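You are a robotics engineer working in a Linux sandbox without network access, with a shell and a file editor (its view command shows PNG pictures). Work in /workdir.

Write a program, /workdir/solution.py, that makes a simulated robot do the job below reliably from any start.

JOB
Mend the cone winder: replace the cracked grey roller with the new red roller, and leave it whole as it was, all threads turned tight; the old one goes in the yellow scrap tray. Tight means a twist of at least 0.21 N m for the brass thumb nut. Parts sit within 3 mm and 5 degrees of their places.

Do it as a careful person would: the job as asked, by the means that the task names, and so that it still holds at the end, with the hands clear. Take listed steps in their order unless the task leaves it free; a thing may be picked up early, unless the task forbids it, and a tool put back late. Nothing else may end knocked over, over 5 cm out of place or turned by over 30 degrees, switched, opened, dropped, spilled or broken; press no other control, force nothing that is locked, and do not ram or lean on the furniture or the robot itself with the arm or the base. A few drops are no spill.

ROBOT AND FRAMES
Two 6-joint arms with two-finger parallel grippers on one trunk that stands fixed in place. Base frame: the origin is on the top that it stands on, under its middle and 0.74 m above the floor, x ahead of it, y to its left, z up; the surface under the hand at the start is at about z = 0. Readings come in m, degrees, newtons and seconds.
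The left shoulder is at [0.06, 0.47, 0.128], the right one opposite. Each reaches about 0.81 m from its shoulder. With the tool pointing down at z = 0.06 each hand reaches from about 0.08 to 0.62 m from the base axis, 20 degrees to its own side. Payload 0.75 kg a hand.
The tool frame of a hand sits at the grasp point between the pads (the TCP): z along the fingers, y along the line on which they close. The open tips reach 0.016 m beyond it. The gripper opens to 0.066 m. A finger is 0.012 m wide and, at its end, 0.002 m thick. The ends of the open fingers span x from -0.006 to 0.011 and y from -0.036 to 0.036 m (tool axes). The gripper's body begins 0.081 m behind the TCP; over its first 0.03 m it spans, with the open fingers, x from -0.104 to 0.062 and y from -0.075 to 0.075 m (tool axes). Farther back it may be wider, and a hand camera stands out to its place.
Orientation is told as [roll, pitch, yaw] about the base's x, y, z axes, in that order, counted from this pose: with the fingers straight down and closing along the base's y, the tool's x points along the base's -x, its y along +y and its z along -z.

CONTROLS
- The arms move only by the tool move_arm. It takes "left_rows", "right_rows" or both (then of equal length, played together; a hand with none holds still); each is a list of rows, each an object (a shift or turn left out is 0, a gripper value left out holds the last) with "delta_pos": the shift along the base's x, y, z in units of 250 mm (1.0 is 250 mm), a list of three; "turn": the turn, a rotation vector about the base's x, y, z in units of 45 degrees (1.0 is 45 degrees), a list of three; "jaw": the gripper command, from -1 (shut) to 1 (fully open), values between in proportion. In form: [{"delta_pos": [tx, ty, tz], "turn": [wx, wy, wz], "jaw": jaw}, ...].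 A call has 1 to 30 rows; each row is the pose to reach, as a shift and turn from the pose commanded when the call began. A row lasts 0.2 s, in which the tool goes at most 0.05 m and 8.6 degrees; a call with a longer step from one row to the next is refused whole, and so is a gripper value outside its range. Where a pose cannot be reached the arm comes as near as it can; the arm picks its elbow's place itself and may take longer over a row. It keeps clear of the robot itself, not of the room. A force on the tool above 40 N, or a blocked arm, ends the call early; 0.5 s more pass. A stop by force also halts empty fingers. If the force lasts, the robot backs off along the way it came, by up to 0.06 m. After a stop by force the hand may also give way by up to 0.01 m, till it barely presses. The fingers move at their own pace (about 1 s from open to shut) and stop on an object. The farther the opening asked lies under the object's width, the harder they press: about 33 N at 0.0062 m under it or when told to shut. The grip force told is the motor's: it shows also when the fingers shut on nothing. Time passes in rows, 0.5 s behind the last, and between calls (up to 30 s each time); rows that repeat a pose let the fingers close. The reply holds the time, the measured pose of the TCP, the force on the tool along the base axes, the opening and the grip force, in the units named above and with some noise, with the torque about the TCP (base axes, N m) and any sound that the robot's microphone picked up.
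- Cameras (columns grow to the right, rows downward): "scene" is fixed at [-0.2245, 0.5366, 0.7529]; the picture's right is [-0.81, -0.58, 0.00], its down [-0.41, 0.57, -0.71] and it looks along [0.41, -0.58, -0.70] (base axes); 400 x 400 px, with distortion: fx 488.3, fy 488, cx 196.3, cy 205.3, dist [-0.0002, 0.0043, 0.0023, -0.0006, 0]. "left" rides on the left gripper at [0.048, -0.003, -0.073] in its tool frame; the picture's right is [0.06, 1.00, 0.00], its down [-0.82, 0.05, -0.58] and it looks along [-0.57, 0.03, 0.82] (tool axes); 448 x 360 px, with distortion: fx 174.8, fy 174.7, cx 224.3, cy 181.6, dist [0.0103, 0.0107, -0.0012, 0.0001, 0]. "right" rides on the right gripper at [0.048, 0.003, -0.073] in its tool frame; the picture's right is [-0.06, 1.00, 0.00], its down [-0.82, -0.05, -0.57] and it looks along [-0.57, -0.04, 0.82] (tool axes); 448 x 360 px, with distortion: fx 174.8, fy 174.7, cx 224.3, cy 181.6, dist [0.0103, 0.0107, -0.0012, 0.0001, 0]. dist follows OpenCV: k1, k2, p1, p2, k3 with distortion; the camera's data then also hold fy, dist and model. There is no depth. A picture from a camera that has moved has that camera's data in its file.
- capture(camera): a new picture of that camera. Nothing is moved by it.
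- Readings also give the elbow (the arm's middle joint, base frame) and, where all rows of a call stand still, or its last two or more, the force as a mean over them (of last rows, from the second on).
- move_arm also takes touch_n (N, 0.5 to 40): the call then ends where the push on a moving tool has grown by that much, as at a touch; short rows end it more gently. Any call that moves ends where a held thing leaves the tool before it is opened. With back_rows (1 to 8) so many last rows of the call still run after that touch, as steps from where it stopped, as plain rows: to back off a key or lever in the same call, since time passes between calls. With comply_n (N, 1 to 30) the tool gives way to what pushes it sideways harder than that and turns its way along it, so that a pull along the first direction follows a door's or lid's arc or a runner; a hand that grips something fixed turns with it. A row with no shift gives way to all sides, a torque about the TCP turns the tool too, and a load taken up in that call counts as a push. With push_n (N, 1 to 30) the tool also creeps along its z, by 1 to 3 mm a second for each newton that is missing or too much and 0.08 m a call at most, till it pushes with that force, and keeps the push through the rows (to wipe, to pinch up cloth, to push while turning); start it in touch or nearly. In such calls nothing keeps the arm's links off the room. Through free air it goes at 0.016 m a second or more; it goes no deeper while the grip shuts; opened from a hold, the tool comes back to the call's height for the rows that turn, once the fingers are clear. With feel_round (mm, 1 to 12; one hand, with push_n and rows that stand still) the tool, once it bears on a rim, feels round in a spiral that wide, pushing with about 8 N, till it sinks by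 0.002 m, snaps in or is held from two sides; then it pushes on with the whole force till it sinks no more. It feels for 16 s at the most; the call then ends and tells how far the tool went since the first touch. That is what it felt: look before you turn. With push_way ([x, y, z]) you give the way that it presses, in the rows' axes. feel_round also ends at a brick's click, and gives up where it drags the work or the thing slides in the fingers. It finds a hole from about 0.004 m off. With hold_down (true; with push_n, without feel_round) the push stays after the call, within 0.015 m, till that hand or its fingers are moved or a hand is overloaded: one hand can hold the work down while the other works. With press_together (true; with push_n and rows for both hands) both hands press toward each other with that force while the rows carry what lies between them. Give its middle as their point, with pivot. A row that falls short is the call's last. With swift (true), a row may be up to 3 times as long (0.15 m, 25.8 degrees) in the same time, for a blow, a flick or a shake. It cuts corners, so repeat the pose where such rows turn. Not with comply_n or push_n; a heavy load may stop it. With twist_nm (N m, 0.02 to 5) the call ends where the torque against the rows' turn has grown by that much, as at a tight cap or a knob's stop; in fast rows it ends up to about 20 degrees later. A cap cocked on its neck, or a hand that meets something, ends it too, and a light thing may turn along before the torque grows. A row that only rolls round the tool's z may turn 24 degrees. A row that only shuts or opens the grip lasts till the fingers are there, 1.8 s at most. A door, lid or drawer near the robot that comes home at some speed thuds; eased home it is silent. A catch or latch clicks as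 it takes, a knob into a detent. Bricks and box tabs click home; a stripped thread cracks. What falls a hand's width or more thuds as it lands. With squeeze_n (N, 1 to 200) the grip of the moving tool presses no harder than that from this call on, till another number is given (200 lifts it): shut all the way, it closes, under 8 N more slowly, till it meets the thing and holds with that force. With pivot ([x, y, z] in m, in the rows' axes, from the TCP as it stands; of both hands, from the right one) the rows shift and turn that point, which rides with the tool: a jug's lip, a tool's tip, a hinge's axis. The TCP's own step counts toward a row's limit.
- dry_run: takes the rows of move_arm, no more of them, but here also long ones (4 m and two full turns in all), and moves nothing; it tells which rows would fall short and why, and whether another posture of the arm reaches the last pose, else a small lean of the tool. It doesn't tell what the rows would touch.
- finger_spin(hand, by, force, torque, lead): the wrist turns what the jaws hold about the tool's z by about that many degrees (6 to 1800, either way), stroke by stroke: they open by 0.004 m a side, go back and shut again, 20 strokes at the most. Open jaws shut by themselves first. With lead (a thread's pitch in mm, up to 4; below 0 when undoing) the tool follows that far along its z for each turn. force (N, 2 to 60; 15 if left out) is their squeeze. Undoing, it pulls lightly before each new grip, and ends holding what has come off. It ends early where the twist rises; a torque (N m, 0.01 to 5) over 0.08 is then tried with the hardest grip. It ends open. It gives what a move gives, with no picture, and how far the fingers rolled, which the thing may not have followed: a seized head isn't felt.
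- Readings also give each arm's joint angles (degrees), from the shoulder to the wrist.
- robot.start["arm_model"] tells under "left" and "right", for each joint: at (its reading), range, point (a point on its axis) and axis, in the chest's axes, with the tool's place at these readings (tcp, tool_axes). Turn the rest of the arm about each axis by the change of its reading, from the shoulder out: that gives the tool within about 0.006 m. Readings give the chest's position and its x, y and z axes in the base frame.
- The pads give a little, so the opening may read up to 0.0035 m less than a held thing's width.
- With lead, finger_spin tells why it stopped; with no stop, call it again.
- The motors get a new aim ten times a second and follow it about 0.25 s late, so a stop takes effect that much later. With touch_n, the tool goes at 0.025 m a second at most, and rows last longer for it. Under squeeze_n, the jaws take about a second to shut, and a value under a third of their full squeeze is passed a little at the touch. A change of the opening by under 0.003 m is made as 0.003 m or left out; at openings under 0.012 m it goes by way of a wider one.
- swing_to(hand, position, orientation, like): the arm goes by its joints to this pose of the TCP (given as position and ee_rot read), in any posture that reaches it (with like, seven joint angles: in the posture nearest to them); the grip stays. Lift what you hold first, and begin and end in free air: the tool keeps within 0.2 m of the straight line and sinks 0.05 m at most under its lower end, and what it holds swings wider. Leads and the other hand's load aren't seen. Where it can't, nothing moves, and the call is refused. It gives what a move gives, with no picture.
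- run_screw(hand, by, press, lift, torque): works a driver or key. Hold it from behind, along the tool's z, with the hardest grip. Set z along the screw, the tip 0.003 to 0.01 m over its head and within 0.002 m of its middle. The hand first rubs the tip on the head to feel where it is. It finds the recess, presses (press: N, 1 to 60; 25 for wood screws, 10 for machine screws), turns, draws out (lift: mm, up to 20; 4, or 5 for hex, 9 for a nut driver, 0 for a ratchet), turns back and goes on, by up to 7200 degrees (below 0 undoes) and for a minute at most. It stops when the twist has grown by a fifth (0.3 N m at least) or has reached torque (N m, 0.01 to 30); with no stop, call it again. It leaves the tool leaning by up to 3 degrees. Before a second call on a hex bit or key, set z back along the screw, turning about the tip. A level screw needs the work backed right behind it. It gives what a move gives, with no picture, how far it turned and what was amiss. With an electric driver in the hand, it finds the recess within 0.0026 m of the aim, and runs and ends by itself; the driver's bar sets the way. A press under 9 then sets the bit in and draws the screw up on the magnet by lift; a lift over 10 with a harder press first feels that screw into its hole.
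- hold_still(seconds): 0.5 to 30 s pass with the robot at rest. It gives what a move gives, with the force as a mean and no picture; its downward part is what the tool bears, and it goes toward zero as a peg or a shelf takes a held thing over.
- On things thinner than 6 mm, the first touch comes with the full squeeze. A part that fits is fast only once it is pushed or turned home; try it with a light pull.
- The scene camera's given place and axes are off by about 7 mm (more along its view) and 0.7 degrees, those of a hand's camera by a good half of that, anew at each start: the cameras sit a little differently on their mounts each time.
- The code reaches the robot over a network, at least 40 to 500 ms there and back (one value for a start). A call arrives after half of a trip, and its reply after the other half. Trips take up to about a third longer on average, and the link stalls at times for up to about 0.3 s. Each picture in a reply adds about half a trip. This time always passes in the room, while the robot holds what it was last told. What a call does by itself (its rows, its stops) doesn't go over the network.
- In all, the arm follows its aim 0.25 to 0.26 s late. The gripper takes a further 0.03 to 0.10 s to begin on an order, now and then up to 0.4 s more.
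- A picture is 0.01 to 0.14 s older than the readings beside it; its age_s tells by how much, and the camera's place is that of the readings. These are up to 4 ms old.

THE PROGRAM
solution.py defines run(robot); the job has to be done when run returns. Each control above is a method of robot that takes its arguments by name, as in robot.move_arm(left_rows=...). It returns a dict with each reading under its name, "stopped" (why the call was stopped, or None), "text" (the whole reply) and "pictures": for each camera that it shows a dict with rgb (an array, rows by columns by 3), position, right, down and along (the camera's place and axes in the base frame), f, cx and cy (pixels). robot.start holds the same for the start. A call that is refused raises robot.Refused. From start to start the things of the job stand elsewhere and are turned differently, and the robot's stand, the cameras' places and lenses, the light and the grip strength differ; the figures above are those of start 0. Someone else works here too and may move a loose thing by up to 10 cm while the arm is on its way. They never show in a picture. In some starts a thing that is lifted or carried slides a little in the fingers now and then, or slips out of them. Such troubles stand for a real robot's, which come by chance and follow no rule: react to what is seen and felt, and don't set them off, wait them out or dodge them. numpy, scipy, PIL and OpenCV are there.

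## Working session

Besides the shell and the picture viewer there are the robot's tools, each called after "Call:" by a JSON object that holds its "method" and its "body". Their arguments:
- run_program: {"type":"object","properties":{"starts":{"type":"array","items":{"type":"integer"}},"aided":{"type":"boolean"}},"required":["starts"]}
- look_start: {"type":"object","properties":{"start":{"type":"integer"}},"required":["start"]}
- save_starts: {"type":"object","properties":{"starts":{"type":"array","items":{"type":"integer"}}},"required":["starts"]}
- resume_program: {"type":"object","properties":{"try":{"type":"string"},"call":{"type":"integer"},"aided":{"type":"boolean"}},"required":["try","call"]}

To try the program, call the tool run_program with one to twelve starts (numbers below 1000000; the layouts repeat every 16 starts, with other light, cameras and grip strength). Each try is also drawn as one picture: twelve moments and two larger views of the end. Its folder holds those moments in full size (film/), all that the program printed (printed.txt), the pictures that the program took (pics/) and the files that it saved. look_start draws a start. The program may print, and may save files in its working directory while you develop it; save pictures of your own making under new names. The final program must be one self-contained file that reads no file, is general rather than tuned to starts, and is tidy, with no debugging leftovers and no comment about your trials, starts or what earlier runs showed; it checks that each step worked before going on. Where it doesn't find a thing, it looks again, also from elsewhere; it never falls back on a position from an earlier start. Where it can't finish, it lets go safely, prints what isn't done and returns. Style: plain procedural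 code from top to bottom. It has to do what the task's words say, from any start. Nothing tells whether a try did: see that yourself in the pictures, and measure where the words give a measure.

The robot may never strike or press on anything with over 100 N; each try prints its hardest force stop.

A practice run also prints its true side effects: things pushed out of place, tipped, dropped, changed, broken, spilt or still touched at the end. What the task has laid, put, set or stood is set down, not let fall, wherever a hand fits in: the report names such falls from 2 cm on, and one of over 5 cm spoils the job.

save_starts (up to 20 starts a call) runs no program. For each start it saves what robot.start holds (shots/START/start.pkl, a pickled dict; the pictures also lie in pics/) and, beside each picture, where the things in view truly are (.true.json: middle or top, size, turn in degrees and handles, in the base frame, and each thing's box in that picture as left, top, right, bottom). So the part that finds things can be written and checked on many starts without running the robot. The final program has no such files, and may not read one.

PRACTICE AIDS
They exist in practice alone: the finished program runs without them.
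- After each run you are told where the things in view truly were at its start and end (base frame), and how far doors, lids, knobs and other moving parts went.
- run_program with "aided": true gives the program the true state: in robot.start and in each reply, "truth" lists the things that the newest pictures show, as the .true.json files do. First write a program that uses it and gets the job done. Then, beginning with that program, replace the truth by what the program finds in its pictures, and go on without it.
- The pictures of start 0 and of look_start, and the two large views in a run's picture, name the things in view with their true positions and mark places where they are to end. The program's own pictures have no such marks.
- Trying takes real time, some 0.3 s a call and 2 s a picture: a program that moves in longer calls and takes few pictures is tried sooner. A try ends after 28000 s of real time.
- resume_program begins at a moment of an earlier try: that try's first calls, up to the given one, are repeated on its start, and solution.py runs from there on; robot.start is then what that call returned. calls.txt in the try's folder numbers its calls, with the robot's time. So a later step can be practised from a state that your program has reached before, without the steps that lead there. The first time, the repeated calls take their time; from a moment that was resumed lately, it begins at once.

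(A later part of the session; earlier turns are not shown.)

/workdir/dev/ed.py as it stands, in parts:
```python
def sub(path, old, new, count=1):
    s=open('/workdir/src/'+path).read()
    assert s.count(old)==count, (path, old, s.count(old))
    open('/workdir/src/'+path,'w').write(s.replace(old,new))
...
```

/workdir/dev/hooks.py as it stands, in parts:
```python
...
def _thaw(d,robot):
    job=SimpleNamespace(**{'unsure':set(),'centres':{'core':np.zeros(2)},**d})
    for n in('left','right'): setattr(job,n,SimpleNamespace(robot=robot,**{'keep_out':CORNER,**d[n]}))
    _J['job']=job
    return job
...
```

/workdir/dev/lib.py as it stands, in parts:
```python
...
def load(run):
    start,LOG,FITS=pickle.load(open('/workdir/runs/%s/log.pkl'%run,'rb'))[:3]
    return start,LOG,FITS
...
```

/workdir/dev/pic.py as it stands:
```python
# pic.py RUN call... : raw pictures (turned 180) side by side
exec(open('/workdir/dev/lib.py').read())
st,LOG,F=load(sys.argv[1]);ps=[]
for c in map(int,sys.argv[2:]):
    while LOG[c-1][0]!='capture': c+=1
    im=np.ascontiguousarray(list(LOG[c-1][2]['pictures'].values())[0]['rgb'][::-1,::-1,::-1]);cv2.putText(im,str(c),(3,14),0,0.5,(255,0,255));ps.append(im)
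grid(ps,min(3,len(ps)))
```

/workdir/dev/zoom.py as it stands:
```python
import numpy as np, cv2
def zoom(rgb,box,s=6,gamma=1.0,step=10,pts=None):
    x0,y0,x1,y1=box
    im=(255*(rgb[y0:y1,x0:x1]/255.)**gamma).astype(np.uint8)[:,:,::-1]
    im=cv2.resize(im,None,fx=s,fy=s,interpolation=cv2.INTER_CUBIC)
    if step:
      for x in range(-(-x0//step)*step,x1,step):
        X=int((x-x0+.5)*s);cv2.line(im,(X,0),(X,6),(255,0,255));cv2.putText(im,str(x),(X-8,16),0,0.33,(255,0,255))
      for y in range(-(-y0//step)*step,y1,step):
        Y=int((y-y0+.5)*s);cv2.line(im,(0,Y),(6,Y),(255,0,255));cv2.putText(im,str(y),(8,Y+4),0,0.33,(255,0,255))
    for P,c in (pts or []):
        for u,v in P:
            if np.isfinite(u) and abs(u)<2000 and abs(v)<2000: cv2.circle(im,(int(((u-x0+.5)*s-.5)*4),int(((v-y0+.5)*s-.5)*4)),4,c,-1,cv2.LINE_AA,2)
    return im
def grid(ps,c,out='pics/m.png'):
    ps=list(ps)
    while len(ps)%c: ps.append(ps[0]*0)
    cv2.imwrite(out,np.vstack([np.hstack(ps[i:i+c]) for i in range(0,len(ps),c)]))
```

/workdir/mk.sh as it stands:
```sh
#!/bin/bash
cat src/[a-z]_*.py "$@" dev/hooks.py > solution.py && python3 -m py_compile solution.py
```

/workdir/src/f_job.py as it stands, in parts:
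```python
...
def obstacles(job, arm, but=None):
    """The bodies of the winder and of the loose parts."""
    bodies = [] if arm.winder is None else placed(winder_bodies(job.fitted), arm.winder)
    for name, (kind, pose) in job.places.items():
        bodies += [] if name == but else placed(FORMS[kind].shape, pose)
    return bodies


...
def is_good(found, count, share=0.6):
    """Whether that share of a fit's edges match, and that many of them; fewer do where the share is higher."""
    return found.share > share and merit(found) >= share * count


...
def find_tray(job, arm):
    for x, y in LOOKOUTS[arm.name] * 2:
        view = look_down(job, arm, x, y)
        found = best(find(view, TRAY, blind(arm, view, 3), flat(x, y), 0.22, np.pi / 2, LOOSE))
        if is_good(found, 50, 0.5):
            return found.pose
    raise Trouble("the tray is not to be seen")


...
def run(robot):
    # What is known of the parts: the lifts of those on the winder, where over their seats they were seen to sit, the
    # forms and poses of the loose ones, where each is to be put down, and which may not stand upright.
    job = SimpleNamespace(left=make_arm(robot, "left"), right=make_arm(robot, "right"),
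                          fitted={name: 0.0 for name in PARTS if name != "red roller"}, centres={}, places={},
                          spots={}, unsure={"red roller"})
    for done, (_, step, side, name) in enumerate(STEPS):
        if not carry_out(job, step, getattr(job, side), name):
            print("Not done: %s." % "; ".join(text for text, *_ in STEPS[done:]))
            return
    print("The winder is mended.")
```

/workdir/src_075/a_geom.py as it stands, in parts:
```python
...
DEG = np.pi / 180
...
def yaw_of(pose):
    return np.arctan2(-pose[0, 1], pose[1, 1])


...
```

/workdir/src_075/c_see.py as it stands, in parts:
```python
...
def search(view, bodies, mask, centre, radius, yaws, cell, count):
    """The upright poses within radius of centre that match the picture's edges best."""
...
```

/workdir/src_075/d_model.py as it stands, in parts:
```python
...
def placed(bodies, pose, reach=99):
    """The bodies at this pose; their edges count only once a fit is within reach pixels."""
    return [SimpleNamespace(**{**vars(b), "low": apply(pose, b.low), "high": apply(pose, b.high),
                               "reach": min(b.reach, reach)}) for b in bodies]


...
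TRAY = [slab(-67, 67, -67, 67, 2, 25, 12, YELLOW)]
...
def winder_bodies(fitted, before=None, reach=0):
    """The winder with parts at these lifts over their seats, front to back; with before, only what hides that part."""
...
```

```bash
cd /workdir; python3 dev/pic.py 078_start78 514 517 519 527 530 543; python3 - <<'E'
import sys
sys.argv=['x']
exec(open('/workdir/dev/lib.py').read())
import pickle
d=pickle.load(open('runs/078_start78/log.pkl','rb'))
for s in d[5]:
    if 508<=s[0]<=547: print(s[0],(s[11][:3,3]*1e3).round(1),'yaw %.0f'%(yaw_of(s[11])/DEG),s[11][:2,2].round(2),'w %.1f sup %.1f'%(s[9]*1e3,s[10]))
for i,F in enumerate(d[2]):
    if F['nb']==1 and F['share']>0.5 and F['count']>50 and 440<F['call']<560: print(i,F['call'],(F['pose'][:3,3]*1e3).round(),round(yaw_of(F['pose'])/DEG))
E
```

```text
510 [ 173.9 -102.2  159.8] yaw -79 [ 0.07 -0.36] w 15.2 sup 0.0
511 [102.9 242.4  83.9] yaw 11 [0.38 0.08] w 0.0 sup 0.0
513 [103.6 243.5 115.5] yaw 11 [0.39 0.08] w 30.8 sup -1.9
514 [179.3 238.7 220.1] yaw -90 [-0.    0.17] w 30.8 sup -0.3
516 [121.3 298.8 130.8] yaw -90 [-0.01  0.17] w 65.9 sup -1.0
518 [102.2 243.7 128.4] yaw -90 [-0.    0.18] w 65.9 sup 0.0
520 [101.3 243.3 180. ] yaw -91 [-0.    0.18] w 65.9 sup 0.0
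521 [102.4 242.3 199.8] yaw -90 [0.   0.17] w 65.9 sup -1.8
523 [114.5 194.7 139.7] yaw -89 [-0.    0.19] w 65.9 sup 0.2
526 [116.2 191.4 107.4] yaw -90 [ 0.   -0.01] w 30.8 sup -0.8
529 [115.8 193.4  75.3] yaw -90 [ 0. -0.] w 30.8 sup 0.2
532 [116.1 192.2  67.1] yaw -90 [0. 0.] w 30.8 sup 0.0
533 [116.4 191.9  59.1] yaw -90 [-0.01  0.  ] w 30.8 sup 0.3
534 [116.7 192.4  52.9] yaw -90 [-0. -0.] w 30.8 sup 0.0
535 [116.9 192.6  45.4] yaw -90 [0. 0.] w 30.8 sup 0.0
536 [116.8 192.7  44.6] yaw -90 [0. 0.] w 30.8 sup 0.0
537 [114.6 191.8  45.1] yaw -90 [-0.01  0.  ] w 30.8 sup 0.0
538 [116.7 192.   45.3] yaw -90 [0. 0.] w 30.8 sup 0.0
539 [116.8 192.   45.4] yaw -90 [0. 0.] w 30.8 sup 0.0
540 [116.2 192.3  45.5] yaw -90 [-0.    0.01] w 30.8 sup 0.0
542 [116.  193.7  64. ] yaw -90 [-0.    0.02] w 14.4 sup 0.0
544 [116.  193.6  75.2] yaw -90 [-0.    0.01] w 14.4 sup -1.1
545 [119.3 244.5  75.9] yaw -35 [-0.    0.01] w 14.4 sup -1.4
546 [121.7 300.8  74.1] yaw 20 [-0.    0.01] w 14.4 sup 0.0
197 483 [419.   7.  -3.] 10
201 483 [419.   8.  -2.] 10
203 485 [104. 246.   7.] 69
206 485 [103. 244.   7.] 69
221 515 [120. 299.   6.] 0
225 515 [121. 312.   8.] 0
487 547 [121. 301.   4.] 1
```

View /workdir/pics/m.png

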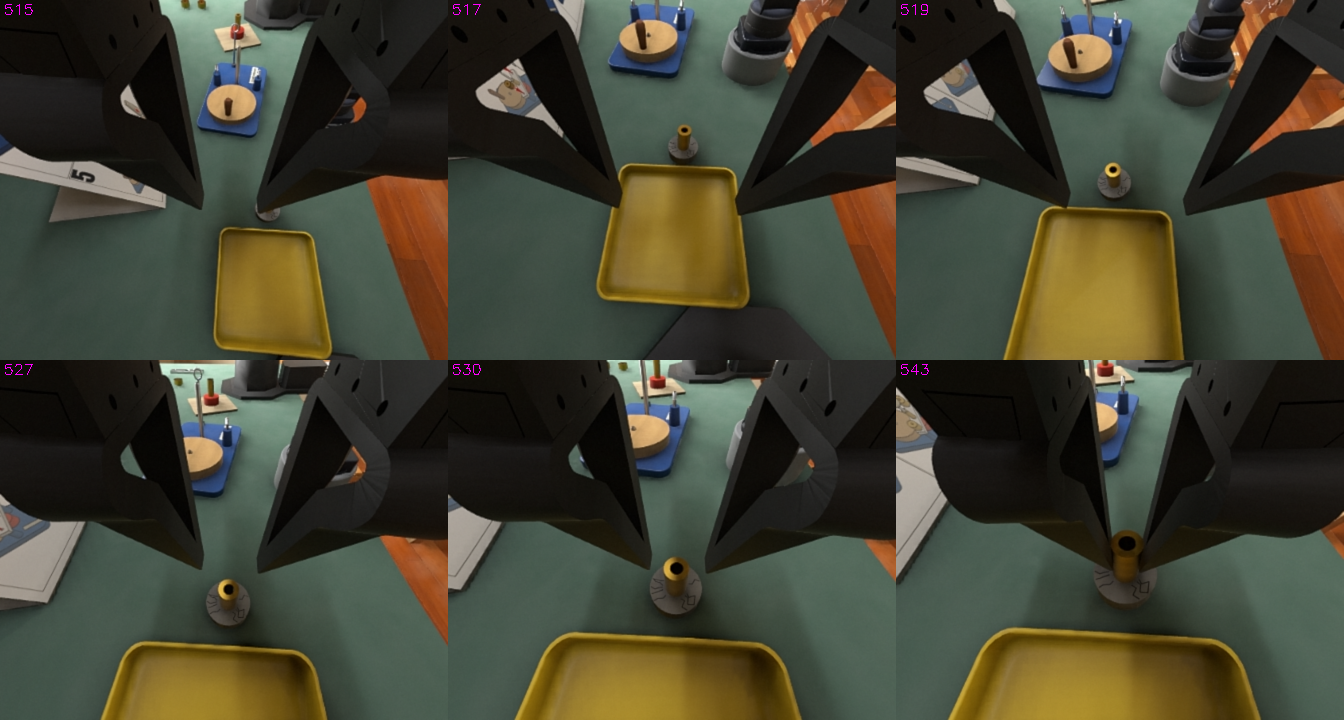

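```bash
cd /workdir; python3 - <<'E'
exec(open('dev/ed.py').read())
sub('f_job.py','''    """The bodies of the winder and of the loose parts."""
    bodies = [] if arm.winder is None else placed(winder_bodies(job.fitted), arm.winder)
''','''    """The bodies of the tray, the winder and the loose parts, as far as they are known."""
    bodies = job.tray + ([] if arm.winder is None else placed(winder_bodies(job.fitted), arm.winder))
''')
sub('f_job.py','''        if is_good(found, 50, 0.5):
            return found.pose
''','''        if is_good(found, 50, 0.5):
            job.tray = placed(TRAY, found.pose)
            return found.pose
''')
sub('f_job.py','''spots={}, unsure={"red roller"})''','''spots={}, unsure={"red roller"}, tray=[])''')
E
sed -i "s/job=SimpleNamespace(\*\*{'unsure':set(),/job=SimpleNamespace(**{'tray':[],'unsure':set(),/" dev/hooks.py; grep -n "'tray'" dev/hooks.py | head -2
python3 - <<'E'
import sys,glob
sys.argv=['x']
exec(open('/workdir/dev/lib.py').read())
import pickle,json
# what stands on the table in the 16 layouts
for s in range(16):
    names={}
    for f in glob.glob('shots/%d/**/*.true.json'%s,recursive=True):
        t=json.load(open(f))
        t=t if isinstance(t,list) else t.get('things',t)
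        for e in t: names[e['name']]=(e.get('middle') or e.get('top'),e.get('size'))
    print(s,{k:v for k,v in names.items() if not any(w in k for w in('roller','nut','bar','core','winder','wheel','scrap','spares'))})
E
```

```text
90:    job=SimpleNamespace(**{'tray':[],'unsure':set(),'centres':{'core':np.zeros(2)},**d})
0 {}
1 {}
2 {'blue towel': (None, None)}
3 {'blue towel': (None, None)}
4 {}
5 {}
6 {'blue towel': (None, None)}
7 {'blue towel': (None, None)}
8 {}
9 {'blue towel': (None, None)}
10 {}
11 {}
12 {}
13 {'blue towel': (None, None)}
14 {'blue towel': (None, None)}
15 {'blue towel': (None, None)}
```

```bash
cd /workdir; python3 - <<'E'
import glob,pickle,sys
sys.argv=['x']
exec(open('/workdir/dev/lib.py').read())
import re
rows=[]
for f in sorted(glob.glob('runs/0[5-9]*/trace.txt')):
    if int(f[5:8]) not in (57,61,62,70,78): continue
    prev=None
    for l in open(f):
        if re.search(r'^\s*\d+ +(take_from_table|take_off|unscrew|recover|park|refit|screw_on|scrap)',l): prev=None
        m=re.search(r'held ([\d.]+)/(\d+) grip \[(\S+) (\S+) (\S+) \| (\S+) (\S+) (\S+)\]',l) or re.search(r'grip True f\d+ ([\d.]+)/(\d+) \[(\S+) (\S+) (\S+) \| (\S+) (\S+) (\S+)\]',l)
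        if m:
            v=np.array(list(map(float,m.groups())))
            if v[0]<0.6: continue
            if prev is not None:
                d=v[2:]-prev[2:]
                if np.abs(d[:3]).max()>3.5 or np.abs(d[3:]).max()>4: print(f[5:16],l.split()[0],d,v[:2])
            prev=v
E
```

```text
057_start35 1266 [ 3.3 -0.2 -0.2 -0.2 -4.1  0. ] [  0.94 134.  ]
057_start36 1287 [ 2.2 -2.8  6.3 -2.6 -5.2 -0.5] [ 0.66 73.  ]
057_start36 1419 [ 3.8  0.   0.1 -0.1 -4.6  0. ] [  0.9 136. ]
057_start39 1084 [-0.1 -0.6 -4.1 -0.9  0.   0. ] [  0.9 149. ]
062_start47 1076 [-3.4 -0.1  0.3  0.   4.2  0. ] [  0.87 130.  ]
062_start54 1077 [-0.4  0.2 -5.6  0.2 -0.4  0. ] [  0.86 113.  ]
062_start55 679 [-0.5  0.   0.4  0.1  5.4  0.3] [  0.84 194.  ]
062_start55 756 [ 0.6 -0.1  0.7  0.1 -5.4 -0.6] [  0.82 193.  ]
062_start55 764 [ 0.3  0.   0.8  0.  -4.5  0. ] [  0.84 194.  ]
070_start69 231 [  1.   -0.1  -1.4  -3.  -18.7   0.1] [ 0.76 53.  ]
070_start71 1251 [ 0.3 -0.1  0.4  0.1 -5.2 -0.1] [  0.81 198.  ]
070_start71 1260 [-0.4  0.  -0.5  0.   4.7  0.5] [  0.89 218.  ]
070_start71 1287 [ 0.3  0.1  0.2 -0.1 -4.5 -0.1] [  0.84 205.  ]
070_start71 1359 [-0.3 -0.1  0.2  0.1  4.4  0.2] [  0.92 225.  ]
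070_start71 1515 [-0.4  0.  -0.3  0.   5.1  0.6] [  0.8 187. ]
070_start71 1529 [ 0.3  0.   0.5  0.  -4.1  0. ] [  0.79 187.  ]
070_start71 1534 [ 0.3  0.   0.4 -0.  -4.2 -0.2] [  0.82 197.  ]
070_start71 1539 [ 0.3  0.   0.1  0.1 -4.6 -0.2] [  0.79 191.  ]
070_start71 1753 [-0.2  0.   0.2  0.   4.3  0.1] [  0.85 204.  ]
070_start76 53 [-4.  -0.1  0.2 -0.1  4.8 -0.1] [  0.85 142.  ]
070_start76 665 [-0.5  0.   0.   0.   4.3  0. ] [  0.76 197.  ]
070_start76 693 [-0.5  0.  -0.1 -0.1  4.6  0. ] [  0.76 192.  ]
070_start76 1254 [ 3.5  0.1  0.   0.1 -4.1  0. ] [  0.86 133.  ]
078_start79 223 [-1.5  0.2 -2.2  1.1  7.1  0. ] [ 1. 70.]
078_start88 720 [-3.3 -0.1 -6.6  0.2  2.2 -0.1] [ 0.72 56.  ]
```

```bash
cd /workdir; ./mk.sh dev/t/faults2.py
```

```text
(no output)
```

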